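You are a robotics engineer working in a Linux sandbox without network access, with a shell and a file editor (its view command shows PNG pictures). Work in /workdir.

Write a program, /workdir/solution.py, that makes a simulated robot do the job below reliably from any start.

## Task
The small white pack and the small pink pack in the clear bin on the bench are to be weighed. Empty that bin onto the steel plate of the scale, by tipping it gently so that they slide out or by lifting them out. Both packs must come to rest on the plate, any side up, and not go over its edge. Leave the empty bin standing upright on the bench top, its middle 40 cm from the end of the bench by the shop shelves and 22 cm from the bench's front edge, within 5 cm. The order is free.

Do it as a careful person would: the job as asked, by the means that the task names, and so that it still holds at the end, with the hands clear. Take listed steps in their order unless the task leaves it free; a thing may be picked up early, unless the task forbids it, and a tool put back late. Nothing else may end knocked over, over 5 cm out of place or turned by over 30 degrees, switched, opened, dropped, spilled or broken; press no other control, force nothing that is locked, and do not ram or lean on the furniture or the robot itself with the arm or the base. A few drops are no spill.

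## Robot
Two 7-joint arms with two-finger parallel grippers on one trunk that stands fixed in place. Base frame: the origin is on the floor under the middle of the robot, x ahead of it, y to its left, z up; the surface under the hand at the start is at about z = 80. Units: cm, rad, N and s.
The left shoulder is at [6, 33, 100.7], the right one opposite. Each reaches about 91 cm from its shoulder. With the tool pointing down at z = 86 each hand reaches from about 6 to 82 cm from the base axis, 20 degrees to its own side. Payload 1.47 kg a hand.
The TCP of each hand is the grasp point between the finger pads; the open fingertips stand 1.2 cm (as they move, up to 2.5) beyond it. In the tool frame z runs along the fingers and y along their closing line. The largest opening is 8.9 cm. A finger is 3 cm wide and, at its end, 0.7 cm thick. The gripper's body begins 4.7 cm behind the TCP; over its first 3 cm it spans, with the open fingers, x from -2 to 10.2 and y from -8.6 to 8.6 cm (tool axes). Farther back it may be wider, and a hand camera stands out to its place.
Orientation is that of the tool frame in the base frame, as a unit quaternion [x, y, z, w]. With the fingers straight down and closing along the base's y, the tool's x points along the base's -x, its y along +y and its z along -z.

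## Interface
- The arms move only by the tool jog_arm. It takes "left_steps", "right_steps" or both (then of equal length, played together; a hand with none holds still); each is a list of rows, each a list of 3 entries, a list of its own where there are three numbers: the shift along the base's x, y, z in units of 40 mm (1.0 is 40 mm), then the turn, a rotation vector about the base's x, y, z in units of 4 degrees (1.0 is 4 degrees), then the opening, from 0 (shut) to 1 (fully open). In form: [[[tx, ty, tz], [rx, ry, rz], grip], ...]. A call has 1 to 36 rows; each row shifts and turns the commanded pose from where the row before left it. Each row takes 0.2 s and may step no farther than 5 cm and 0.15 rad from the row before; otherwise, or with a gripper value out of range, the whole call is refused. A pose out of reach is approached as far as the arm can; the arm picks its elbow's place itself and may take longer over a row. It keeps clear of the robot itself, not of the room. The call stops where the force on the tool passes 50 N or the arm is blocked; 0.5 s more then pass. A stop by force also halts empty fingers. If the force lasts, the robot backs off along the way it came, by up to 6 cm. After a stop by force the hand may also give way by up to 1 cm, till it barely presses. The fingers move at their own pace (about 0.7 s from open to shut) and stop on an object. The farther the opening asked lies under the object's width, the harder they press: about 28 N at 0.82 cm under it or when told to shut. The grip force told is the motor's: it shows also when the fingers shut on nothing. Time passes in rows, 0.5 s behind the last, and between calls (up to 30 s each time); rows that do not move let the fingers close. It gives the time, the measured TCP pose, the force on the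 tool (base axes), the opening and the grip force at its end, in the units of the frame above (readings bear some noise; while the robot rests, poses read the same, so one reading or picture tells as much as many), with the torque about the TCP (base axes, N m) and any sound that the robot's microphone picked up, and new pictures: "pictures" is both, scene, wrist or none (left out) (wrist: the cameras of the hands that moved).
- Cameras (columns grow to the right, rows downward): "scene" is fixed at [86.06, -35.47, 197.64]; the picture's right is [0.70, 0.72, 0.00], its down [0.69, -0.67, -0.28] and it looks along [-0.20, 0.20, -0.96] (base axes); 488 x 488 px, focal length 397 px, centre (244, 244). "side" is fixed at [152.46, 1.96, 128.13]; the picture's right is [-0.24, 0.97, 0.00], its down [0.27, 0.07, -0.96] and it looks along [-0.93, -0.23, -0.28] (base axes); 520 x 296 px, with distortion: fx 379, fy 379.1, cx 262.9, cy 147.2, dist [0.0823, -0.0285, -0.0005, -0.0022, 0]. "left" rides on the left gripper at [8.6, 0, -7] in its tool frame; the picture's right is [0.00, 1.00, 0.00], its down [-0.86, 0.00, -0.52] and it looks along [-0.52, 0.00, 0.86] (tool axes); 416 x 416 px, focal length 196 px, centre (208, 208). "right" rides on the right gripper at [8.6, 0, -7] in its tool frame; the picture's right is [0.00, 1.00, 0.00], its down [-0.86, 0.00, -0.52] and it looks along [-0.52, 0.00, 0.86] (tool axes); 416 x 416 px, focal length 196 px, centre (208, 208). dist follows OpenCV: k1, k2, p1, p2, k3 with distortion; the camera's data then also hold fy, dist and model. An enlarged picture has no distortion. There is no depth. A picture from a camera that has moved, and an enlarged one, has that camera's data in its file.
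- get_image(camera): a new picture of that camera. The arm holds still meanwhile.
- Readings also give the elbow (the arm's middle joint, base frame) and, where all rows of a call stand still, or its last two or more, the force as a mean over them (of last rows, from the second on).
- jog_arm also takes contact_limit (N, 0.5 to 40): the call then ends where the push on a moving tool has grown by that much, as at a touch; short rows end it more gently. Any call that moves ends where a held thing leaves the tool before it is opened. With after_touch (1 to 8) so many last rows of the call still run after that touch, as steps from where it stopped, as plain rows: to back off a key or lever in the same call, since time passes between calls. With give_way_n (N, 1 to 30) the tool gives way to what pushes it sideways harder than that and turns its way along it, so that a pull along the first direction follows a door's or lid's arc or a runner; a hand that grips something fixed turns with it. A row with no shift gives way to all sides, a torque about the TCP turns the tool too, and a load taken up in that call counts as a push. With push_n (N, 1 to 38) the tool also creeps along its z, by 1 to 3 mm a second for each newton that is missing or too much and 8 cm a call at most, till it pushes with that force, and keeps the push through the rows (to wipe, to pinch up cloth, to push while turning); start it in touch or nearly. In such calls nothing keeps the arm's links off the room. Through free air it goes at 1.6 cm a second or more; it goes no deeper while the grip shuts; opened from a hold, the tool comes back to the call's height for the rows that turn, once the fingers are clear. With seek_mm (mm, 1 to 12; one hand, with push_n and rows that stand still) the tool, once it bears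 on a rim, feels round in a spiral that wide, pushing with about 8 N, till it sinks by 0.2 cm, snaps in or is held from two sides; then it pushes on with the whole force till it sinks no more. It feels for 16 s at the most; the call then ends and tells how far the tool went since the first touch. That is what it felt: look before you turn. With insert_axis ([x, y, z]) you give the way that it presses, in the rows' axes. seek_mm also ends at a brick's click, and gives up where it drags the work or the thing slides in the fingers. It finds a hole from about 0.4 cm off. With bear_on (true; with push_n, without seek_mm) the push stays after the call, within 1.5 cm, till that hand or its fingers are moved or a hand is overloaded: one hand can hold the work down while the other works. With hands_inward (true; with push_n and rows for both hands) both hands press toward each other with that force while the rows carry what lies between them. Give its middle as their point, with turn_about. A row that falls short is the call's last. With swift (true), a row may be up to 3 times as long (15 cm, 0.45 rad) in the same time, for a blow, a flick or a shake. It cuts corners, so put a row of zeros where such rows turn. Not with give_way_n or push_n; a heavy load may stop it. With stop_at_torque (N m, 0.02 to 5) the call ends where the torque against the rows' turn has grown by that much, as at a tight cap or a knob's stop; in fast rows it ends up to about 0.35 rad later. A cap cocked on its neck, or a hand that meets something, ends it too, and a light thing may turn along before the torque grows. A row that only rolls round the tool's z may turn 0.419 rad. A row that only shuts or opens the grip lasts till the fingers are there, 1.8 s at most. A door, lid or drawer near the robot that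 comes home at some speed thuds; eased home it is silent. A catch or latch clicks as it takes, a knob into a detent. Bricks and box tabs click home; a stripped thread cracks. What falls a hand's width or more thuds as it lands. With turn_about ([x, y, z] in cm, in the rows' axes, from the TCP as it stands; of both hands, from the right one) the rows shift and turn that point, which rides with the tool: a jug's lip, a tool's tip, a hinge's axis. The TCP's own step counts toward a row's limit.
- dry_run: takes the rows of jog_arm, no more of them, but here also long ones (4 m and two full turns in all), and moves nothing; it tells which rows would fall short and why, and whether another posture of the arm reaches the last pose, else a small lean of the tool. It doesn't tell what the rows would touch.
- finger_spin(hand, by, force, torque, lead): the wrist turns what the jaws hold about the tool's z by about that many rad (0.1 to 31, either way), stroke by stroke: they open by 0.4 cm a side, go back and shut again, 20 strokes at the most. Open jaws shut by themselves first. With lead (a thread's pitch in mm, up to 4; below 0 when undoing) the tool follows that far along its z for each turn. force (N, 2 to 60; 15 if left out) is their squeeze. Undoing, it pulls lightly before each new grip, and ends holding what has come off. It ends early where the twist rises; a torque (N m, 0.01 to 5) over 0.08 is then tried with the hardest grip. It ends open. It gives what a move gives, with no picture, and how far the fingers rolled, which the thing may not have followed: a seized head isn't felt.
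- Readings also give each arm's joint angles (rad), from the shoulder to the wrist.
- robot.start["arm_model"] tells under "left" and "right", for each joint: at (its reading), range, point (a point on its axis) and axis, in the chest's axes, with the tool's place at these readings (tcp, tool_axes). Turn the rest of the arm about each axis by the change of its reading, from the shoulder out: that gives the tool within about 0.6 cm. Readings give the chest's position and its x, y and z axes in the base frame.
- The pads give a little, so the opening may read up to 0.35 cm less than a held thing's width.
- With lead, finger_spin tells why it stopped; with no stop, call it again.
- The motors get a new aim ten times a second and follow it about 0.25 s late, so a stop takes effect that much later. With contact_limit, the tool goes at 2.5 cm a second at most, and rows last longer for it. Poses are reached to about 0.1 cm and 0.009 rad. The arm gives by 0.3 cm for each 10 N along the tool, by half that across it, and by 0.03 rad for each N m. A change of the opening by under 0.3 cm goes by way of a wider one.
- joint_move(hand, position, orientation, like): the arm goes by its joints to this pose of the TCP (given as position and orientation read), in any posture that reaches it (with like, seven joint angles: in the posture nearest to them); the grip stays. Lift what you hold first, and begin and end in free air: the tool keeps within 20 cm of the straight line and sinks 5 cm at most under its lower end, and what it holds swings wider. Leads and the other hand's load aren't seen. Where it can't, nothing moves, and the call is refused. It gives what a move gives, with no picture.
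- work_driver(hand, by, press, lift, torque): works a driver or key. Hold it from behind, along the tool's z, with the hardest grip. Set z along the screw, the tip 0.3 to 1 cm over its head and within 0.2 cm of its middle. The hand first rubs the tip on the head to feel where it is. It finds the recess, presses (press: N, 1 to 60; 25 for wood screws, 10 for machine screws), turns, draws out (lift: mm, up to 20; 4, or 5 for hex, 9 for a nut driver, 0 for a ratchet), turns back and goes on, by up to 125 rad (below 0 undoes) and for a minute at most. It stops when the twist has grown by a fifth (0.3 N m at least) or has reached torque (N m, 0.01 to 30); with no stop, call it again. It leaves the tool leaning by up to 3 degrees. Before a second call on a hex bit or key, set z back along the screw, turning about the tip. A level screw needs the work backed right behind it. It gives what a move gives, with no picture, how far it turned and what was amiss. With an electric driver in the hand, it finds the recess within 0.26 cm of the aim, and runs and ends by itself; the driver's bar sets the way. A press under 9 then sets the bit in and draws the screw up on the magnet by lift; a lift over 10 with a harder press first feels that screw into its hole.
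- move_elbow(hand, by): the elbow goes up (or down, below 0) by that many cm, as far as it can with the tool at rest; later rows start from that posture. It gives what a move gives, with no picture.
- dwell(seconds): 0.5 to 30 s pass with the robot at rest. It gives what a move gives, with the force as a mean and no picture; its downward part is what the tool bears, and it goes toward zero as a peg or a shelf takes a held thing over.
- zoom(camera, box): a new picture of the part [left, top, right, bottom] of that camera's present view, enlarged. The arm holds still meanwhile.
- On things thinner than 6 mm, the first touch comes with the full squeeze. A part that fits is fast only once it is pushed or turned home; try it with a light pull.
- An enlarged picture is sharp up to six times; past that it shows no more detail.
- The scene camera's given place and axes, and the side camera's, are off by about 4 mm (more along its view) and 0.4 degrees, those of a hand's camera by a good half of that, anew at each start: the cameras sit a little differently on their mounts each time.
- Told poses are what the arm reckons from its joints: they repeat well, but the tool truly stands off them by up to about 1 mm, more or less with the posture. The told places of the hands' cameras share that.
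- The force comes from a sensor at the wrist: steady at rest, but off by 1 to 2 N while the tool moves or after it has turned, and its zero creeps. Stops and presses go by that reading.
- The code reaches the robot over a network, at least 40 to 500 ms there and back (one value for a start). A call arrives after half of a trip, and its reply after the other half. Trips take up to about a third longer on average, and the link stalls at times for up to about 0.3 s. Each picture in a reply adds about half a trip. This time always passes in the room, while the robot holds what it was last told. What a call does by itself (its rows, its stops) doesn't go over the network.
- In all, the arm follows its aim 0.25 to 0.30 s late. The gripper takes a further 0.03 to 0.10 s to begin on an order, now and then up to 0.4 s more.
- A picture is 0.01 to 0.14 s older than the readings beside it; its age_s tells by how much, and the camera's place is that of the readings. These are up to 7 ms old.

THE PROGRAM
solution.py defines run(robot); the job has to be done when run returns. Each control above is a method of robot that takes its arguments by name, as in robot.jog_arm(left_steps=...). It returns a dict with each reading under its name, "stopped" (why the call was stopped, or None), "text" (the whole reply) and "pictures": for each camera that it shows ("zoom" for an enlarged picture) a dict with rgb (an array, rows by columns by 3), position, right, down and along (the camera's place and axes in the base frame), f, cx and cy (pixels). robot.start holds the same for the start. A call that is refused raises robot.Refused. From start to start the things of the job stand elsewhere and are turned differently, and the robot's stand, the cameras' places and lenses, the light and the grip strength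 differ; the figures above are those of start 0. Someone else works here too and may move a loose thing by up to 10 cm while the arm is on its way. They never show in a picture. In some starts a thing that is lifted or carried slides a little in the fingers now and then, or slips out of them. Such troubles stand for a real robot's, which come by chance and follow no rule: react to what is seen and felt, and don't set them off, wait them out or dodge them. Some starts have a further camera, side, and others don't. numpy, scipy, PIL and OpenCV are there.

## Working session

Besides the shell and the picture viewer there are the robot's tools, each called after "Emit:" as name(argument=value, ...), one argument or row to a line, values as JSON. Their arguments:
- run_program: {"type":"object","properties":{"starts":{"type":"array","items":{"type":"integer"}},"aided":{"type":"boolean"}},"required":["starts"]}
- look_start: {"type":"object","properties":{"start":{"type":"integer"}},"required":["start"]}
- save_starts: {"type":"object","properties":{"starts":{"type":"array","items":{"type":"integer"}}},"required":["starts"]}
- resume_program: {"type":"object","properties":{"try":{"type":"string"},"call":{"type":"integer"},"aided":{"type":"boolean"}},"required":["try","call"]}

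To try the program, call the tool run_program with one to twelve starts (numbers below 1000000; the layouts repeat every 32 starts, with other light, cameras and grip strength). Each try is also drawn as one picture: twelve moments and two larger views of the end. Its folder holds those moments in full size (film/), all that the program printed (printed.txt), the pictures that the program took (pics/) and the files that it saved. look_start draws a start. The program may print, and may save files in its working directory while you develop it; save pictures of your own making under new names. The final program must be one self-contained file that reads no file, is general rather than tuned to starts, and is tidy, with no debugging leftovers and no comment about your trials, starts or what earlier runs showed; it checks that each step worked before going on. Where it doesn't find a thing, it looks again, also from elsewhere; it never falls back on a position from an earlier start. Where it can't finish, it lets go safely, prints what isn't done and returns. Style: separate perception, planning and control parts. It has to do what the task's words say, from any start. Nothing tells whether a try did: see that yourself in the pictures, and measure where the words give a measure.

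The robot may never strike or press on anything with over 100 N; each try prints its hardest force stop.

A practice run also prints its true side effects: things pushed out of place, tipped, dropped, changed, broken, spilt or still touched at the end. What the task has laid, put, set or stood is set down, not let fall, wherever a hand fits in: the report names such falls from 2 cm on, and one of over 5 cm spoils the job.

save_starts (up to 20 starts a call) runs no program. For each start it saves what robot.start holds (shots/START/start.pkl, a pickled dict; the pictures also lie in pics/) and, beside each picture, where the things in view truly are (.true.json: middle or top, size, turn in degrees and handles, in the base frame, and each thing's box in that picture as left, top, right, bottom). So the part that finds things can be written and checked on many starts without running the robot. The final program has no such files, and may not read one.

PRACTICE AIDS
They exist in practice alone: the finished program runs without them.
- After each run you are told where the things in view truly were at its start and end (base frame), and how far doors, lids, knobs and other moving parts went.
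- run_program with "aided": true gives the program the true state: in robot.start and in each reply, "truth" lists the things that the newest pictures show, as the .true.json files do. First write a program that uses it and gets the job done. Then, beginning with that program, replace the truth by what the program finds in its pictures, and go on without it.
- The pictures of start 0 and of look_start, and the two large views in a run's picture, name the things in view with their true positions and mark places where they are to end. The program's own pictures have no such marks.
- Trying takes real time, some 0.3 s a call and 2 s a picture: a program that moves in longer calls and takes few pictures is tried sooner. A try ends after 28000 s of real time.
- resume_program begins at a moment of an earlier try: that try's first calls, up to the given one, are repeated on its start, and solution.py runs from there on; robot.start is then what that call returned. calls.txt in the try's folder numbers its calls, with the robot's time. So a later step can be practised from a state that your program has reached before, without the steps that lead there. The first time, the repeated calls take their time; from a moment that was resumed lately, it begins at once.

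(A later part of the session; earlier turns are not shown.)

```bash
cd /workdir && ls && ls src dev && wc -l src/*.py && cat src/p0_head.py src/p2_planning.py
```

```text
dev
pics
runs
shots
solution.py
src
start0
dev:
aided_v1.py
build.py
e1.py
e2.py
e3.py
e4.py
e5.py
e6.py
e7.py
geo.py
harness.py
inj_a.py
joints.py
lib.py
mont.py
o.png
plate.png
scene0.png
scene1.png
scene2.png
scene3.png
showpk.py
sum.sh
t1.py
t2.py
t3.py
t4.py
t5.py
trace.py
v1.py
v2.py
v3.py
v4.py

src:
p0_head.py
p1_perception.py
p2_planning.py
p3_control.py
p4_lookout.py
p5_job.py
  194 src/p0_head.py
  324 src/p1_perception.py
  250 src/p2_planning.py
  153 src/p3_control.py
  151 src/p4_lookout.py
  214 src/p5_job.py
 1286 total
"""Lift two small packs out of a clear bin onto a scale, then stand the bin at its place on the bench.

Parts: the models of the things, perception, planning, control, and the job itself.
Lengths are in cm in the base frame, angles in degrees.
"""
from collections import Counter
from dataclasses import dataclass, replace
from functools import partial
from itertools import combinations, product

import cv2
import numpy as np
from scipy.spatial.transform import Rotation

# ======================================================================================
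# Models
# ======================================================================================

BENCH_Z = 80.0
GOAL_FROM_FRONT = 22.0
GOAL_FROM_END = 40.0

BIN_OUTLINE = (35.1, 26.0)      # the dark line round its floor: length, width
BIN_WALL_SPACING = 26.2         # between the middles of the long walls
BIN_FLOOR_Z = BENCH_Z + 0.4
BIN_RIM_Z = BENCH_Z + 12.4

PLATE_OUTLINE = (23.3, 31.0)    # the dark line round the plate: depth, width
PLATE_FLAT = (22.0, 30.0)
PLATE_Z = BENCH_Z + 9.1
KEY_PANEL_Z = BENCH_Z + 8.0
SCALE_BODY = ((-23.0, 14.0), (-17.0, 17.0))     # spans in the plate's frame
SCALE_KEY_PANEL = ((-22.5, -11.0), (-16.0, 16.0))
SCALE_PRINTER = ((-24.0, -9.0), (-26.5, -16.0))
SCALE_DISPLAY = ((13.0, 24.0), (-17.0, 17.0))

PACK_LENGTH, PACK_WIDTH, PACK_THICKNESS = 7.3, 4.7, 3.0
COLOURS = ("pink", "white")

HANDS = ("left", "right")
CAMERA_PLACE = np.array([8.6, 0.0, -7.0])       # of a hand camera, in the tool frame
FULL_OPENING = 8.9


def turn_2d(yaw):
    c, s = np.cos(np.radians(yaw)), np.sin(np.radians(yaw))
    return np.array([[c, -s], [s, c]])


def wrap(angle, period=360.0):
    return (angle + period / 2) % period - period / 2


@dataclass(frozen=True)
class Place:
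    """A position and heading on a level plane."""
    x: float
    y: float
    yaw: float = 0.0

    @property
    def xy(self):
        return np.array([self.x, self.y])

    def to_base(self, points):
        return np.asarray(points, float) @ turn_2d(self.yaw).T + self.xy

    def to_local(self, points):
        return (np.asarray(points, float) - self.xy) @ turn_2d(self.yaw)

    def shifted(self, along, across):
        return Place(*self.to_base([along, across]), self.yaw)

    def covers(self, points, size, margin=0.0):
        """Which points lie in the rectangle of that size about this place."""
        return np.all(np.abs(self.to_local(points)) <= np.asarray(size) / 2 + margin, axis=-1)

    def distance(self, other):
        return float(np.linalg.norm(self.xy - other.xy))


@dataclass(frozen=True)
class Pack:
    """A pack as seen: its heading is that of its length."""
    colour: str
    place: Place
    width: float
    foot_z: float
    top_z: float
    score: float

    @property
    def corners(self):
        return self.place.to_base([(a * PACK_LENGTH / 2, b * self.width / 2) for a, b in product((-1, 1), repeat=2)])

    def overlaps(self, other):
        core = np.vstack([self.place.xy, 0.6 * self.corners + 0.4 * self.place.xy])
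        return bool(other.place.covers(core, (PACK_LENGTH, other.width)).any())


@dataclass(frozen=True)
class Block:
    """An obstacle: an upright box from the bench up to a height."""
    place: Place
    size: tuple
    top_z: float

    @classmethod
    def spanning(cls, frame, spans, top_z):
        return cls(frame.shifted(*np.mean(spans, axis=1)), tuple(np.ptp(spans, axis=1)), top_z)

    def distance(self, points):
        beyond = np.column_stack([np.abs(self.place.to_local(points[:, :2])) - np.asarray(self.size) / 2,
                                  points[:, 2] - self.top_z])
        return np.linalg.norm(np.maximum(beyond, 0.0), axis=1) + np.minimum(beyond.max(axis=1), 0.0)


class Layout:
    """Where the things were last seen."""

    def __init__(self):
        self.corner = None      # the bench's front corner by the shelves
        self.plate = None
        self.bin = None
        self.packs = {}

    @property
    def bin_goal(self):
        return self.corner.shifted(GOAL_FROM_FRONT, -GOAL_FROM_END)

    def bin_is_placed(self):
        return self.bin.distance(self.bin_goal) < 2.0

    def support(self, points):
        """The height at which a pack rests at these points."""
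        panel = Block.spanning(self.plate, SCALE_KEY_PANEL, KEY_PANEL_Z)
        return np.select([self.plate.covers(points, PLATE_OUTLINE, 1.0), panel.place.covers(points, panel.size),
                          self.bin.covers(points, BIN_OUTLINE)], [PLATE_Z, KEY_PANEL_Z, BIN_FLOOR_Z], BENCH_Z)

    def on_plate(self, colour):
        pack = self.packs.get(colour)
        return pack is not None and bool(self.plate.covers(pack.corners, PLATE_FLAT, -1.0).all())

    def in_bin(self, colour):
        return colour in self.packs and bool(self.bin.covers(self.packs[colour].place.xy, BIN_OUTLINE))

    def scale_blocks(self):
        parts = (SCALE_BODY, PLATE_Z), (SCALE_PRINTER, PLATE_Z + 1.0), (SCALE_DISPLAY, BENCH_Z + 39.0)
        return [Block.spanning(self.plate, spans, top_z) for spans, top_z in parts]

    def obstacles(self, but=None):
        length, width = BIN_OUTLINE
        walls = [Block(self.bin.shifted(0.0, side * width / 2), (length + 0.6, 0.6), BIN_RIM_Z) for side in (-1, 1)]
        walls += [Block(self.bin.shifted(end * length / 2, 0.0), (0.6, width + 0.6), BIN_RIM_Z) for end in (-1, 1)]
        packs = [Block(pack.place, (PACK_LENGTH, pack.width), pack.top_z) for colour, pack in self.packs.items() if colour != but]
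        return walls + self.scale_blocks() + packs


@dataclass(frozen=True)
class Pose:
    """A tool pose. The camera stands out along the heading; with lean, the fingers point that way too."""
    x: float
    y: float
    z: float
    yaw: float
    lean: float
    roll: float = 0.0

    @classmethod
    def placing(cls, tool_point, at, yaw, lean):
        """The pose that brings this point of the tool to that point of the base frame."""
        return cls(*(np.asarray(at, float) - cls(0.0, 0.0, 0.0, yaw, lean).to_base(tool_point)), yaw, lean)

    @property
    def position(self):
        return np.array([self.x, self.y, self.z])

    @property
    def rotation(self):
        return Rotation.from_euler("ZYX", [self.yaw, -self.lean, 180.0 + self.roll], degrees=True)

    @property
    def vector(self):
        return np.array([self.x, self.y, self.z, self.yaw, self.lean, self.roll])

    def to_base(self, points):
        return self.rotation.apply(points) + self.position

    def at_height(self, z):
        return replace(self, z=z)

    def raised(self, by):
        return replace(self, z=self.z + by)


# ======================================================================================
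# Planning
# ======================================================================================

VIEW_LEAN = 25.0
PAD_POINT = np.array([0.0, 0.0, 1.0])       # the point between the pads that comes to a pack's middle
TRAVEL_Z = BIN_RIM_Z + 6.0
RIM_GRIP_Z = BIN_RIM_Z - 2.2
BIN_LIFT = 1.8


class Reach:
    """What one arm reaches, from the lengths in its model."""

    def __init__(self, model, chest):
        joints = np.array(model["point"], float)
        tool_z = np.array(model["tool_axes"], float)[2]
        to_tool = np.array(model["tcp"], float) - joints[5]
        self.shoulder = joints[1] + chest
        self.stretch = np.linalg.norm(joints[3] - joints[1]) + np.linalg.norm(joints[5] - joints[3])
        self.hand_length = abs(to_tool @ tool_z)
        self.wrist_offset = np.linalg.norm(np.cross(to_tool, tool_z))
        self.sense = float(np.sign(np.array(model["axis"][6], float) @ tool_z))

    def bearing(self, x, y):
        return float(np.degrees(np.arctan2(y - self.shoulder[1], x - self.shoulder[0])))

    def heading_at(self, x, y, last_joint):
        """Roughly the heading of the hand at that point and angle of its last joint."""
        return self.bearing(x, y) - self.sense * np.degrees(last_joint)

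    def plain_joints(self, pose):
        """Roughly the joint angles that reach the pose with the elbow up and nothing twisted."""
        turn = self.sense * np.radians(self.bearing(pose.x, pose.y))
        return [float(turn), -0.5, 0.0, 2.1, 0.0, 1.2, float(turn - self.sense * np.radians(pose.yaw))]

    def unwound(self, place):
        """The heading, counted from the middle of the last joint's range."""
        bearing = self.bearing(place.x, place.y)
        return bearing + wrap(place.yaw - bearing)

    def reaches(self, pose):
        tool_z = pose.rotation.apply([0.0, 0.0, 1.0])
        wrist = pose.position - self.hand_length * tool_z - self.shoulder
        span = np.hypot(wrist @ tool_z, np.linalg.norm(np.cross(wrist, tool_z)) - self.wrist_offset)
        return 22.0 < span < self.stretch - 1.5 and abs(pose.yaw - self.bearing(pose.x, pose.y)) < 150.0


def fingertip(opening):
    """How far the fingers end beyond the TCP."""
    return 2.5 - 1.3 * (opening / FULL_OPENING) ** 2.8


def gripper_points(opening):
    """Points on the surface of the fingers, their links, the body and the camera, in the tool frame."""
    half, tip = opening / 2, fingertip(opening)
    knuckle = 5.6 + 3.0 * opening / FULL_OPENING
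    boxes = [((-2.3, 2.3), (-5.5, 5.5), (-8.0, -4.7)), ((-3.9, 3.9), (-6.0, 6.0), (-17.0, -8.0)),
             ((-6.0, -3.9), (-2.2, 2.2), (-15.2, -10.2)), ((-4.5, 4.5), (-6.0, 4.5), (-24.0, -17.0)),
             ((7.0, 10.3), (-1.7, 1.7), (-10.0, -5.6)), ((10.3, 11.2), (-1.7, 1.7), (-10.0, -7.0)),
             ((3.9, 7.0), (-0.6, 0.6), (-13.0, -9.0))]
    for side in (-1, 1):
        boxes += [((-1.6, 1.6), (side * half, side * (half + 1.0)), (tip - 3.0, tip)),
                  ((-1.6, 1.6), (side * half, side * (half + 2.4)), (-4.7, tip - 3.0)),
                  ((-1.2, 1.2), (side * half, side * knuckle), (-9.5, -4.7))]
    points = []
    for box in boxes:
        steps = [np.linspace(a, b, int(abs(b - a) / 0.9) + 2) for a, b in box]
        lattice = np.stack(np.meshgrid(*steps), axis=-1).reshape(-1, 3)
        points.append(lattice[np.isclose(lattice[:, :, None], np.array(box)).any(axis=(1, 2))])
    return np.vstack(points)


def clearance(points, obstacles):
    return min((float(block.distance(points).min()) for block in obstacles), default=np.inf)


def view_poses(reach, place, z, height, look, obstacles):
    """Three poses from which the hand's camera sees the place from above; each further look uses others."""
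    offsets = np.array([(-5.0, -4.5), (-5.0, 4.5), (3.0, 0.0)]) @ turn_2d(50.0 * look).T
    middle = place.xy - [height / 8 + 2.0 * (look % 2), 0.0]
    inward = (reach.shoulder[:2] + [35.0, 0.0] - middle) / 20
    hand = gripper_points(FULL_OPENING)
    for steps in range(21):
        poses = [Pose.placing(CAMERA_PLACE, [*(middle + steps * inward + offset), z + height], 0.0, VIEW_LEAN)
                 for offset in offsets]
        poses = [pose.at_height(max(pose.z, TRAVEL_Z)) for pose in poses]
        if all(reach.reaches(pose) and clearance(pose.to_base(hand), obstacles) > 3.0 for pose in poses):
            break
    return poses


def search_areas(layout, last_seen):
    """Where a pack may have got to, the nearest to where it was last seen first."""
    around = [layout.plate.shifted(along, across) for along, across in product((-38.0, -8.0), (30.0, 62.0))]
    areas = [layout.bin, layout.plate, layout.plate.shifted(-36.0, 2.0)]
    areas += [area for area in around if area.distance(layout.bin) > 8.0]
    return sorted(areas, key=last_seen.distance)


def zoom_box(pose, place, z, radius, picture):
    """The square of the hand camera's picture that holds the place with that radius round it."""
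    right, down, along = pose.rotation.apply([[0.0, 1.0, 0.0], [-0.856, 0.0, -0.517], [-0.517, 0.0, 0.856]])
    ray = np.array([place.x, place.y, z]) - pose.to_base(CAMERA_PLACE)
    middle = np.array([picture["cx"], picture["cy"]]) + picture["f"] * np.array([ray @ right, ray @ down]) / (ray @ along)
    size = np.array(np.shape(picture["rgb"])[1::-1])
    half = min(picture["f"] * radius / (ray @ along), size.min() / 2 - 1.0)
    middle = np.clip(middle, half + 0.5, size - half - 0.5)
    return [round(float(value), 1) for value in (*(middle - half), *(middle + half))]


@dataclass(frozen=True)
class Grasp:
    pose: Pose
    span: float         # of the pack between the fingers
    opening: float      # on the way down
    hang: float         # how far the pack's underside lies below the TCP


def plan_grasp(pack, layout, reach, attempt=0):
    """The grasp with the most room round the hand, preferably across the pack and leaning as at the plate."""
    obstacles = [block for block in layout.obstacles(but=pack.colour) if block.top_z > pack.foot_z + 1.5]
    ways = [(turn, pack.width, pack.width + slack, cost) for turn in (0.0, 180.0) for slack, cost in ((3.0, 0.0), (1.8, 0.4))]
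    ways += [(turn, PACK_LENGTH, FULL_OPENING, 1.0) for turn in (-90.0, 90.0)]
    options = []
    for turn, span, opening, way_cost in ways:
        points = gripper_points(opening)
        shifts = (0.0, -1.0, 1.0, -2.0, 2.0) if span < PACK_LENGTH else (0.0, -1.0, 1.0)
        for twist, shift, lean in product((0.0, -15.0, 15.0), shifts, (20.0, 15.0, 10.0, 0.0, 30.0, -10.0, -20.0)):
            if twist and opening - span < 2.5:
                continue
            place = replace(pack.place, yaw=pack.place.yaw + turn).shifted(shift, 0.0)
            yaw = reach.unwound(replace(place, yaw=place.yaw + twist))
            hang = fingertip(span) * np.cos(np.radians(lean)) + 1.6 * abs(np.sin(np.radians(lean))) + 0.3
            pose = Pose.placing(PAD_POINT, [place.x, place.y, 0.0], yaw, lean).at_height(pack.foot_z + hang)
            if not (reach.reaches(pose) and reach.reaches(pose.at_height(TRAVEL_Z))):
                continue
            room = clearance(pose.to_base(points), obstacles)
            cost = (way_cost + 0.3 * abs(shift) + 0.03 * abs(twist) + 0.03 * abs(lean - 17.0)
                    + 0.004 * abs(yaw - reach.bearing(place.x, place.y)) - 1.5 * min(room, 1.6))
            if room > 0.45:
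                options.append((cost, Grasp(pose, span, opening, hang)))
    options.sort(key=lambda option: option[0])
    return options[min(3 * attempt, len(options) - 1)][1] if options else None


def plan_drag(pack, layout, reach):
    """Start and end of a stroke of the shut fingers that draws a pack out of a corner of the bin, or None."""
    walls = [block for block in layout.obstacles(but=pack.colour) if block.top_z > pack.top_z + 2.0]
    points = gripper_points(0.0)
    inward = (layout.bin.xy - pack.place.xy) / max(layout.bin.distance(pack.place), 1.0)
    options = []
    for yaw, lean in product(np.arange(-135.0, 136.0, 15.0), (-30.0, -20.0, 0.0, 20.0, 30.0, 40.0)):
        start = Pose.placing([0.0, 0.0, fingertip(0.0)], [pack.place.x, pack.place.y, pack.top_z], yaw, lean)
        start = start.raised(1.5 * abs(np.sin(np.radians(lean))))
        end = replace(start, x=start.x + 6.0 * inward[0], y=start.y + 6.0 * inward[1])
        if all(reach.reaches(pose) for pose in (start, end, start.at_height(TRAVEL_Z))):
            room = min(clearance(pose.to_base(points), walls) for pose in (start, end))
            if room > 0.4:
                options.append((0.02 * abs(lean - 10.0) + 0.003 * abs(yaw) - min(room, 1.6), start, end))
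    return min(options, key=lambda option: option[0])[1:] if options else None


def plan_set_down(grasp, colour, layout, reach):
    """The pose that lays the held pack on a free part of the plate, well inside its edge and as level as can be."""
    obstacles = [block for block in layout.obstacles(but=colour) if block.top_z > PLATE_Z + 1.5]
    hand = gripper_points(min(grasp.span + 2.0, FULL_OPENING))
    other_is_there = any(layout.on_plate(other) for other in COLOURS if other != colour)
    wanted = np.array([-2.5, 5.5 if other_is_there else -5.0])
    options = []
    for spot, turn, tilt in product(product((-2.5, -4.0, -1.0, 1.5, 4.0), (-8.0, -5.0, -2.0, 2.0, 5.5, 8.0)),
                                    (0.0, -40.0, 40.0, -90.0, 90.0, -135.0, 135.0), (0.0, 5.0, 10.0, 15.0, 20.0, 30.0)):
        cost = 0.3 * np.linalg.norm(spot - wanted) + 0.15 * tilt + 0.008 * abs(turn)
        options.append((cost, layout.plate.shifted(*spot), turn, tilt))
    for _, place, turn, tilt in sorted(options, key=lambda option: option[0]):
        pose = Pose.placing(PAD_POINT, [place.x, place.y, 0.0], place.yaw + turn, grasp.pose.lean + tilt)
        pose = pose.at_height(PLATE_Z + grasp.hang + PACK_LENGTH / 2 * np.sin(np.radians(tilt)))
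        if not (reach.reaches(pose) and reach.reaches(pose.raised(6.0))):
            continue
        middle = np.array([[place.x, place.y, PLATE_Z]])
        if clearance(pose.to_base(hand), obstacles) > 1.2 and clearance(middle, obstacles) > 5.5:
            return pose
    return None


def plan_carry(start, end, colour, layout):
    """A low way to above the set-down pose that comes in over the scale's side rather than over its keys."""
    corners = [start.vector, end.vector]
    local = layout.plate.to_local([start.x, start.y])
    if local[0] < -PLATE_OUTLINE[0] / 2 and local[1] > SCALE_BODY[1][1]:
        gate = np.array([*layout.plate.to_base([-8.0, SCALE_BODY[1][1] + 3.0]), *end.vector[2:]])
        corners.insert(1, gate)
    way = np.vstack([np.linspace(a, b, int(np.linalg.norm(b[:2] - a[:2])) + 2) for a, b in zip(corners, corners[1:])])
    needed = np.full(len(way), PLATE_Z)
    for block in layout.obstacles(but=colour):
        if block.top_z < TRAVEL_Z:
            below = block.distance(np.column_stack([way[:, :2], np.full(len(way), block.top_z)])) < 6.0
            needed[below] = np.maximum(needed[below], block.top_z)
    run_up = np.linalg.norm(way[:, None, :2] - way[None, :, :2], axis=-1)
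    way[:, 2] = np.max(needed[None, :] - 0.5 * run_up, axis=1) + (end.z - PLATE_Z) + 2.4
    return [Pose(*vector) for vector in way]


def rim_poses(bin_place, z, leans):
    """The poses of both hands astride the middles of the bin's long walls."""
    poses = {}
    for hand, side in (("left", 1), ("right", -1)):
        wall = bin_place.shifted(0.0, side * BIN_WALL_SPACING / 2)
        poses[hand] = Pose.placing(PAD_POINT, [wall.x, wall.y, 0.0], wall.yaw, leans[hand]).at_height(z)
    return poses


def plan_rim_leans(start, end, reaches):
    """For each hand the lean at which it reaches its wall at both places, or None."""
    leans = {}
    for hand, reach in reaches.items():
        for lean in (10.0, 20.0, 30.0, 40.0):
            if all(reach.reaches(rim_poses(place, z, dict.fromkeys(reaches, lean))[hand])
                   for place in (start, end) for z in (RIM_GRIP_Z, TRAVEL_Z)):
                leans[hand] = lean
                break
    return leans if len(leans) == len(reaches) else None


def plan_rim_opening(poses, layout):
    """The widest opening at which the fingers outside the bin keep clear of the scale."""
    for opening in (5.5, 4.0, 3.0):
        if all(clearance(pose.to_base(gripper_points(opening)), layout.scale_blocks()) > 0.6 for pose in poses.values()):
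            return opening
    return 2.2


def plan_nearer_place(layout, reach):
    """A place for the bin a hand's width nearer to the arm that empties it."""
    toward = reach.shoulder[:2] - layout.bin.xy
    x, y = layout.bin.xy + 10.0 * toward / np.linalg.norm(toward)
    front = layout.bin.x if layout.corner is None else layout.corner.x + BIN_OUTLINE[0] / 2 + 1.0
    return Place(max(x, front), max(y, layout.plate.y + SCALE_BODY[1][1] + BIN_OUTLINE[1] / 2 + 5.0), layout.bin.yaw)


def plan_bin_way(start, end, layout):
    """Places of the bin from start to end; it first leaves the scale sideways where it stands close to it."""
    corners = [start, end]
    side_gap = layout.plate.to_local(start.xy)[1] - BIN_OUTLINE[1] / 2 - SCALE_BODY[1][1]
    if side_gap < 5.0:
        corners.insert(1, Place(*(start.xy + turn_2d(layout.plate.yaw) @ [0.0, 5.0 - side_gap]), start.yaw))
    legs = [np.linspace([a.x, a.y, a.yaw], [b.x, b.y, b.yaw], 12) for a, b in zip(corners, corners[1:])]
    return [Place(*row) for row in np.vstack(legs)]
```

```bash
cd /workdir && cat src/p3_control.py src/p4_lookout.py
```

```text
# ======================================================================================
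# Control
# ======================================================================================

ROW_SHIFT, ROW_TURN = 4.0, 4.0      # the units of a row
MOST_ROWS = 36
BRISK, STEADY, CREEP = 4.0, 2.5, 0.4    # cm in a row
HOMES = {"left": Pose(32.0, 44.0, 114.0, 0.0, 5.0), "right": Pose(42.0, -28.0, 114.0, 0.0, 20.0)}


class Setback(Exception):
    """A step did not work out; it may when it is tried again."""


def rows_along(ways, speed):
    """For each hand the [shift, turn] of the rows that follow its way in step with the others, easing in and out."""
    vectors = {hand: np.array([pose.vector for pose in way]) for hand, way in ways.items()}
    legs = np.diff(list(vectors.values()), axis=1)
    durations = np.maximum(np.linalg.norm(legs[..., :3], axis=-1) / speed, np.linalg.norm(legs[..., 3:], axis=-1) / 7.0)
    marks = np.concatenate([[0.0], np.cumsum(durations.max(axis=0) + 1e-6)])
    numbers = np.arange(1, int(marks[-1]) + 4)
    pace = np.minimum(np.minimum(numbers, numbers[::-1]), 3)
    times = np.concatenate([[0.0], np.cumsum(pace) / pace.sum() * marks[-1]])
    rows = {}
    for hand, way in vectors.items():
        poses = [Pose(*vector) for vector in np.column_stack([np.interp(times, marks, column) for column in way.T])]
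        rows[hand] = [[((b.position - a.position) / ROW_SHIFT).tolist(),
                       ((b.rotation * a.rotation.inv()).as_rotvec(degrees=True) / ROW_TURN).tolist()]
                      for a, b in zip(poses, poses[1:])]
    return rows


class Arms:
    """Moves the hands and keeps their latest readings."""

    def __init__(self, robot):
        self.robot = robot
        self.readings = dict(robot.start)
        self.grips = dict.fromkeys(HANDS, 1.0)
        chest = np.array(robot.start["chest position"], float)
        self.reach = {hand: Reach(robot.start["arm_model"][hand], chest) for hand in HANDS}

    def pose(self, hand):
        """The measured pose; its heading tells which way round the last joint is wound."""
        x, y, z = self.readings[f"{hand}_position"]
        yaw, pitch, roll = Rotation.from_quat(self.readings[f"{hand}_orientation"]).as_euler("ZYX", degrees=True)
        rough = self.reach[hand].heading_at(x, y, self.joints(hand)[6])
        return Pose(x, y, z, rough + wrap(yaw - rough), -pitch, wrap(roll - 180.0))

    def joints(self, hand):
        return self.readings[f"{hand}_joint angles"]

    def opening(self, hand):
        return self.readings[f"{hand}_opening"]

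    def upward_force(self, hand):
        return self.readings[f"{hand}_wrist_force"][2]

    def grips_something(self, hand):
        return self.grips[hand] == 0.0 and self.opening(hand) > 0.15

    def _jog(self, rows, **options):
        steps = {f"{hand}_steps": [[shift, turn, self.grips[hand]] for shift, turn in rows[hand]] for hand in rows}
        self.readings.update(self.robot.jog_arm(**steps, **options))
        return self.readings["stopped"]

    def follow(self, ways, speed, **options):
        """Makes the steps of these ways from where the hands are; gives why that was stopped, or None."""
        rows = rows_along(ways, speed)
        for first in range(0, len(next(iter(rows.values()))), MOST_ROWS):
            stopped = self._jog({hand: rows[hand][first:first + MOST_ROWS] for hand in rows}, **options)
            if stopped:
                return stopped
        return None

    def hold_still(self, hands, rows=4):
        self._jog({hand: [[[0.0] * 3, [0.0] * 3]] * rows for hand in hands})

    def set_opening(self, hands, opening):
        self.grips.update(dict.fromkeys(hands, min(opening / FULL_OPENING, 1.0)))
        self.hold_still(hands, rows=1)

    def move(self, ways, speed=BRISK):
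        """Takes the hands through these poses in free air, and checks that they arrive."""
        stopped = self.follow({hand: [self.pose(hand), *way] for hand, way in ways.items()}, speed)
        if stopped:
            raise Setback(f"a move was stopped: {stopped}")
        for hand, way in ways.items():
            miss = self.pose(hand).vector - way[-1].vector
            if np.linalg.norm(miss[:3]) > 0.8 or np.linalg.norm(miss[3:]) > 3.0:
                raise Setback(f"the {hand} hand did not get to its pose")

    def travel(self, goals, opening=FULL_OPENING):
        """Takes empty hands to these poses over the top of the things on the bench."""
        self.rise(goals)
        self.grips.update(dict.fromkeys(goals, opening / FULL_OPENING))
        self.move({hand: [pose] for hand, pose in goals.items()})
        for hand in goals:
            self.keep_elbow_up(hand)

    def shift_height(self, changes, speed, **options):
        return self.follow({hand: [self.pose(hand), self.pose(hand).raised(by)] for hand, by in changes.items()}, speed, **options)

    def rise(self, hands):
        changes = {hand: TRAVEL_Z - self.pose(hand).z for hand in hands if self.pose(hand).z < TRAVEL_Z - 1.0}
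        if changes and self.shift_height(changes, STEADY):
            raise Setback("a hand was stopped on its way up")

    def feel_down(self, hands, z, force):
        """Lowers the hands to that height or until one is pushed with that force; gives how far above it they end."""
        self.shift_height({hand: z - self.pose(hand).z for hand in hands}, CREEP, contact_limit=force)
        return max(self.pose(hand).z for hand in hands) - z

    def go_home(self, hands):
        self.travel({hand: HOMES[hand] for hand in hands})

    def keep_elbow_up(self, hand):
        """Raises an elbow that has begun to swing out, before the upper arm turns over."""
        if 0.8 < abs(self.joints(hand)[2]) < np.pi / 2:
            self.readings.update(self.robot.move_elbow(hand=hand, by=15.0))

    def untwist(self, hand):
        """Brings an arm whose joints have wound up back to its plain posture."""
        joints = self.joints(hand)
        if max(abs(joints[2]), abs(joints[4])) < 1.7:
            return
        home = HOMES[hand]
        self.rise([hand])
        self.follow({hand: [self.pose(hand), home]}, BRISK)
        self.readings.update(self.robot.joint_move(hand=hand, position=home.position.tolist(),
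                                                   orientation=home.rotation.as_quat().tolist(),
                                                   like=self.reach[hand].plain_joints(home)))

    def get_ready(self):
        """Makes both arms ready for a step: plain postures, the left hand out of the way."""
        for hand in HANDS:
            self.untwist(hand)
        astray = [hand for hand in HANDS if abs(self.pose(hand).yaw) > 120.0]
        if np.linalg.norm(self.pose("left").vector - HOMES["left"].vector) > 3.0:
            astray.append("left")
        if astray:
            self.go_home(astray)

    def let_go(self):
        """Sets down whatever is held, opens the fingers and takes the hands up."""
        holding = [hand for hand in HANDS if self.grips_something(hand)]
        if holding:
            self.feel_down(holding, BENCH_Z + 2.0, 6.0)
        for hand in HANDS:
            if self.grips[hand] == 0.0:
                self.set_opening([hand], self.opening(hand) + 2.5)
        self.rise(HANDS)

# ======================================================================================
# Looking: takes the cameras to where they see, and keeps the layout up to date
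# ======================================================================================

SLIGHT_TURNS = np.arange(-15.0, 15.1, 3.0)
ANY_TURNS = np.arange(-45.0, 45.1, 3.0)
WORK_AREA = Place(60.0, -10.0)
CLOSE_RADIUS, WIDE_RADIUS = 11.0, 23.0


def believable(fit, expected):
    """An outline counts if all its sides show, or if it shows faintly just where it is expected."""
    score, place = fit
    return score > 0.6 or (score > 0.35 and place.distance(expected) < 2.5)


class Lookout:
    def __init__(self, robot, arms, layout):
        self.robot, self.arms, self.layout = robot, arms, layout
        self.height_error = 0.0     # of the right hand's camera

    def view(self, camera):
        picture = self.robot.get_image(camera=camera)["pictures"][camera]
        return View(picture, camera in HANDS, self.height_error if camera == "right" else 0.0)

    def scan(self, place, radius, look):
        """Three enlarged views of the place by the right hand's camera."""
        layout, views = self.layout, []
        z = PLATE_Z if layout.plate.covers(place.xy, PLATE_OUTLINE) else BENCH_Z
        height = 30.0 if radius <= CLOSE_RADIUS else 38.0
        for pose in view_poses(self.arms.reach["right"], place, z, height, look, layout.scale_blocks()):
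            self.arms.travel({"right": pose})
            box = zoom_box(pose, place, z + 1.5, radius + 1.0, self.robot.start["pictures"]["right"])
            views.append(View(self.robot.zoom(camera="right", box=box)["pictures"]["zoom"], True, self.height_error))
        return views

    def locate_corner(self, look):
        """Goes left along the bench, as far as it is seen to reach, until its corner shows."""
        home = HOMES["left"]
        baseline = turn_2d(-45.0 - 90.0 * look) @ [4.0, 0.0]
        for y in home.y + np.arange(0.0, 31.0, 10.0):
            views = []
            for dx, dy in (baseline, -baseline):
                self.arms.travel({"left": replace(home, x=home.x + dx, y=y + dy, z=home.z - 3.0 * (look % 3))})
                views.append(self.view("left"))
            score, corner = find_bench_corner(views, Place(home.x, y + 12.0), 36.0, SLIGHT_TURNS)
            if score > 0.52:
                self.layout.corner = corner
                self.arms.go_home(["left"])
                return
            if not bench_shows_at(views, Place(home.x + 8.0, y + 26.0)):
                break
        raise Setback("the bench's corner does not show")

    def locate_plate(self, look):
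        headings = ANY_TURNS if look else SLIGHT_TURNS
        _, guess = find_plate([self.view("scene")], WORK_AREA, 50.0, headings)
        for y in (np.clip(guess.y + 4.0, -55.0, 10.0), -45.0, -20.0, 5.0):
            station = Pose(float(np.clip(guess.x - 22.0, 40.0, 56.0)), y, 116.0 - 3.0 * (look % 3), 0.0, 35.0)
            self.arms.travel({"right": station})
            fit = find_plate([self.view("right")], Place(station.x + 18.0, y), 22.0, headings)
            if believable(fit, guess):
                self.layout.plate = fit[1]
                return
            guess = fit[1]
        raise Setback("the scale's plate does not show")

    def locate_bin(self, look):
        """Finds the bin and, roughly, the packs in it."""
        layout = self.layout
        _, guess = find_bin([self.view("scene")], WORK_AREA.shifted(-10.0, 15.0), 45.0, ANY_TURNS)
        for area in (guess, *(layout.plate.shifted(-30.0, across) for across in (40.0, 65.0))):
            area = replace(area, yaw=0.0)
            views = self.scan(area, WIDE_RADIUS, look)
            self.calibrate(views, area)
            fit = find_bin([*views, self.view("right")], area, 20.0, ANY_TURNS)
            if believable(fit, guess):
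                layout.bin = fit[1]
                for pack in find_packs(views, area, WIDE_RADIUS, layout, 0.05):
                    layout.packs.setdefault(pack.colour, pack)
                return
        raise Setback("the bin does not show")

    def calibrate(self, views, area):
        """Takes out the error in the camera's height, by where the bench top appears."""
        error = Stereo(views, Grid(area, WIDE_RADIUS, 0.25), BENCH_Z).bench_level() - BENCH_Z
        self.height_error += error
        for view in views:
            view.position[2] -= error

    def refit_bin(self, views):
        """Follows the bin if it has moved; tells whether it shows."""
        fit = find_bin(views, self.layout.bin, 13.0, ANY_TURNS)
        if not believable(fit, self.layout.bin):
            return False
        self.layout.bin = fit[1]
        return True

    def look_at_bin(self, look):
        pose = view_poses(self.arms.reach["right"], self.layout.bin, BENCH_Z, 38.0, look, self.layout.scale_blocks())[2]
        self.arms.travel({"right": pose})
        if not self.refit_bin([self.view("right")]):
            self.locate_bin(look)

    def bin_stayed(self):
        """Whether both hands, above its walls, see the bin where it was last seen."""
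        before = self.layout.bin
        return self.refit_bin([self.view(hand) for hand in HANDS]) and self.layout.bin.distance(before) < 2.5

    def look_closely(self, place, look):
        """Renews what is known of the packs near the place, and of the bin or the plate under them."""
        layout, place = self.layout, replace(place, yaw=0.0)
        views = self.scan(place, CLOSE_RADIUS, look)
        overview = [self.view("right")]
        if layout.bin.covers(place.xy, BIN_OUTLINE, 12.0):
            self.refit_bin(overview)
        if layout.plate.covers(place.xy, PLATE_OUTLINE):
            fit = find_plate(overview, layout.plate, 12.0, layout.plate.yaw + SLIGHT_TURNS)
            if believable(fit, layout.plate):
                layout.plate = fit[1]
        layout.packs = {colour: pack for colour, pack in layout.packs.items() if pack.place.distance(place) > CLOSE_RADIUS - 4.0}
        for pack in find_packs(views, place, CLOSE_RADIUS, layout, 0.03):
            known = layout.packs.get(pack.colour)
            if known is None or pack.score > known.score:
                layout.packs[pack.colour] = pack

    def guesses(self, colour, look):
        """Places where the pack may be: where it was last seen, then what wider scans suggest."""
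        layout = self.layout
        last_seen = layout.packs[colour].place if colour in layout.packs else layout.bin
        if colour in layout.packs:
            yield last_seen
        for area in search_areas(layout, last_seen):
            area = replace(area, yaw=0.0)
            views = self.scan(area, WIDE_RADIUS, look)
            packs = find_packs(views, area, WIDE_RADIUS, layout, -0.01)
            yield from [pack.place for pack in packs if pack.colour == colour][:2]

    def locate_pack(self, colour, look):
        for guess in self.guesses(colour, look):
            for _ in range(2):
                self.layout.packs.pop(colour, None)
                self.look_closely(guess, look)
                pack = self.layout.packs.get(colour)
                if pack is None:
                    break
                if pack.place.distance(guess) < 5.0:
                    return pack
                guess = pack.place
        raise Setback(f"the {colour} pack does not show")
```

```bash
cd /workdir && cat src/p5_job.py
```

```text
# ======================================================================================
# The job
# ======================================================================================

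MOST_TRIES = 6          # of each step
LEAST_PACK_SPAN = 2.3
WALL_SPANS = (0.15, 1.0)
LEAST_BIN_WEIGHT = 4.0


class Job:
    def __init__(self, robot):
        self.robot = robot
        self.layout = Layout()
        self.arms = Arms(robot)
        self.lookout = Lookout(robot, self.arms, self.layout)
        self.checked = False

    def open_steps(self):
        """What can be done next, by name, from what was last seen."""
        layout, steps = self.layout, {}
        if layout.corner is None:
            steps["find the bench's corner"] = self.lookout.locate_corner
        if layout.plate is None:
            return {**steps, "find the scale": self.lookout.locate_plate}
        if layout.bin is None:
            return {**steps, "find the bin": self.lookout.locate_bin}
        for colour in COLOURS:
            if not layout.on_plate(colour):
                steps[f"lay the {colour} pack on the plate"] = partial(self.lay_on_plate, colour)
        if layout.corner is not None and not layout.bin_is_placed() and not any(map(layout.in_bin, COLOURS)):
            steps["stand the bin at its place"] = self.place_bin
        if not steps and not self.checked:
            steps["check the result"] = self.check_result
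        return steps

    def work(self):
        """Works through the open steps, the least often tried first; gives those that remain."""
        tries = Counter()
        while steps := {name: step for name, step in self.open_steps().items() if tries[name] < MOST_TRIES}:
            name = min(steps, key=lambda name: tries[name] // 2)
            try:
                self.arms.get_ready()
                steps[name](tries[name])
            except (Setback, self.robot.Refused) as setback:
                print(f"Could not yet {name}: {setback}.")
                self.arms.let_go()
            tries[name] += 1
        return list(self.open_steps())

    def check_result(self, look):
        for colour in COLOURS:
            self.lookout.locate_pack(colour, look)
        self.lookout.look_at_bin(look)
        self.checked = True

    # ---- the packs

    def lay_on_plate(self, colour, attempt):
        layout, reach = self.layout, self.arms.reach["right"]
        self.checked = False
        pack = self.lookout.locate_pack(colour, attempt)
        if layout.on_plate(colour):
            return
        grasp = plan_grasp(pack, layout, reach, attempt // 2)
        if grasp is None:
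            self.make_reachable(pack, attempt)
            return
        target = plan_set_down(grasp, colour, layout, reach)
        if target is None:
            raise Setback("no free place on the plate is in reach")
        self.pick_up(grasp)
        try:
            self.carry(colour, plan_carry(grasp.pose, target, colour, layout))
        except Setback:
            self.put_back(grasp)
            raise
        self.set_down(target)
        layout.packs[colour] = replace(pack, place=Place(target.x, target.y))
        self.lookout.locate_pack(colour, attempt)
        if not layout.on_plate(colour):
            raise Setback("the pack does not lie on the plate")

    def holds_pack(self):
        return self.arms.grips_something("right") and self.arms.opening("right") > LEAST_PACK_SPAN

    def pick_up(self, grasp):
        arms = self.arms
        arms.travel({"right": grasp.pose.at_height(TRAVEL_Z)}, grasp.opening)
        short = arms.feel_down(["right"], grasp.pose.z, 6.0)
        if short > 1.2:
            raise Setback("the hand met something above the pack")
        if short > 0.2:
            arms.shift_height({"right": 0.3}, CREEP)
        arms.set_opening(["right"], 0.0)
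        if not self.holds_pack():
            arms.set_opening(["right"], grasp.opening)
            raise Setback("the fingers did not close on the pack")

    def carry(self, colour, way):
        try:
            self.arms.move({"right": way[:1]}, STEADY)
            if self.holds_pack():
                self.arms.move({"right": way[1:]}, STEADY)
        finally:
            hand = self.arms.pose("right")
            self.layout.packs[colour] = replace(self.layout.packs[colour], place=Place(hand.x, hand.y))
        if not self.holds_pack():
            raise Setback("the pack slipped out of the fingers")

    def put_back(self, grasp):
        if self.holds_pack():
            self.arms.rise(["right"])
            self.arms.move({"right": [grasp.pose.at_height(TRAVEL_Z)]}, STEADY)
            self.set_down(grasp.pose)

    def set_down(self, pose):
        """Lowers the pack until it touches, and lets go. A touch far too high is felt for once more."""
        arms = self.arms
        if arms.feel_down(["right"], pose.z - 0.7, 3.0) > 2.2 and self.holds_pack():
            arms.feel_down(["right"], pose.z - 0.7, 4.0)
        arms.set_opening(["right"], max(arms.opening("right"), PACK_WIDTH) + 2.0)
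        arms.rise(["right"])

    def make_reachable(self, pack, attempt):
        """Draws a pack out of a corner of the bin, or brings the bin nearer if the pack is too far away."""
        arms, reach = self.arms, self.arms.reach["right"]
        if not self.layout.in_bin(pack.colour):
            raise Setback("the hand has no room to take the pack")
        stroke = plan_drag(pack, self.layout, reach)
        if stroke is None:
            self.move_bin(plan_nearer_place(self.layout, reach), attempt)
            return
        start, end = stroke
        arms.travel({"right": start.at_height(TRAVEL_Z)}, 0.0)
        if arms.feel_down(["right"], start.z - 1.0, 3.0) > 2.5:
            raise Setback("the hand met something above the pack")
        arms.follow({"right": [start, end]}, CREEP, contact_limit=12.0)
        arms.rise(["right"])

    # ---- the bin

    def place_bin(self, attempt):
        self.checked = False
        self.move_bin(self.layout.bin_goal, attempt)
        if not self.layout.bin_is_placed():
            raise Setback("the bin does not stand at its place")

    def move_bin(self, goal, look):
        """Carries the bin by both long walls, just above the bench, and looks where it then stands."""
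        arms = self.arms
        leans, opening = self.straddle_bin(goal, look)
        way = [rim_poses(place, RIM_GRIP_Z, leans) for place in plan_bin_way(self.layout.bin, goal, self.layout)]
        grip_z = arms.pose("right").z
        try:
            self.lift_bin()
            stopped = arms.follow({hand: [poses[hand] for poses in way] for hand in HANDS}, STEADY)
            if stopped:
                raise Setback(f"the carrying was stopped: {stopped}")
        finally:
            self.lower_bin(grip_z)
            middle = np.mean([arms.pose(hand).to_base(PAD_POINT)[:2] for hand in HANDS], axis=0)
            self.layout.bin = Place(*middle, arms.pose("right").yaw)
            arms.set_opening(HANDS, opening)
            arms.rise(HANDS)
        arms.go_home(["left"])
        self.lookout.look_at_bin(look)

    def straddle_bin(self, goal, look):
        """Brings the open hands down astride the bin's long walls; gives their leans and opening."""
        arms, layout = self.arms, self.layout
        for _ in range(3):
            arms.get_ready()
            self.lookout.look_at_bin(look)
            leans = plan_rim_leans(layout.bin, goal, arms.reach)
            if leans is None:
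                raise Setback("the bin's walls are out of reach")
            arms.travel(rim_poses(layout.bin, TRAVEL_Z + 8.0, leans))
            if self.lookout.bin_stayed():
                break
        opening = plan_rim_opening(rim_poses(layout.bin, RIM_GRIP_Z, leans), layout)
        arms.travel(rim_poses(layout.bin, TRAVEL_Z - 1.0, leans), opening)
        if arms.feel_down(HANDS, RIM_GRIP_Z, 6.0) > 0.6:
            raise Setback("a hand met something above the bin's wall")
        return leans, opening

    def lift_bin(self):
        arms = self.arms
        arms.hold_still(HANDS)
        unloaded = sum(map(arms.upward_force, HANDS))
        arms.set_opening(HANDS, 0.0)
        if not all(WALL_SPANS[0] < arms.opening(hand) < WALL_SPANS[1] for hand in HANDS):
            raise Setback("the fingers did not close on both walls")
        stopped = arms.shift_height(dict.fromkeys(HANDS, BIN_LIFT), CREEP)
        arms.hold_still(HANDS)
        if stopped or not all(map(arms.grips_something, HANDS)) or unloaded - sum(map(arms.upward_force, HANDS)) < LEAST_BIN_WEIGHT:
            raise Setback("the bin did not come up in both hands")

    def lower_bin(self, grip_z):
        """Lowers the bin onto the bench; where it has slid in one hand, the other side follows alone."""
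        arms = self.arms
        if arms.pose("right").z > grip_z + 0.3 and arms.feel_down(HANDS, grip_z - 0.1, 8.0) > 0.5:
            arms.feel_down([min(HANDS, key=arms.upward_force)], grip_z - 0.1, 6.0)


def run(robot):
    job = Job(robot)
    undone = job.work()
    job.arms.go_home(HANDS)
    if undone:
        print("Not done: " + "; ".join(undone) + ".")
    else:
        print("Both packs lie on the plate, and the empty bin stands at its place.")
```

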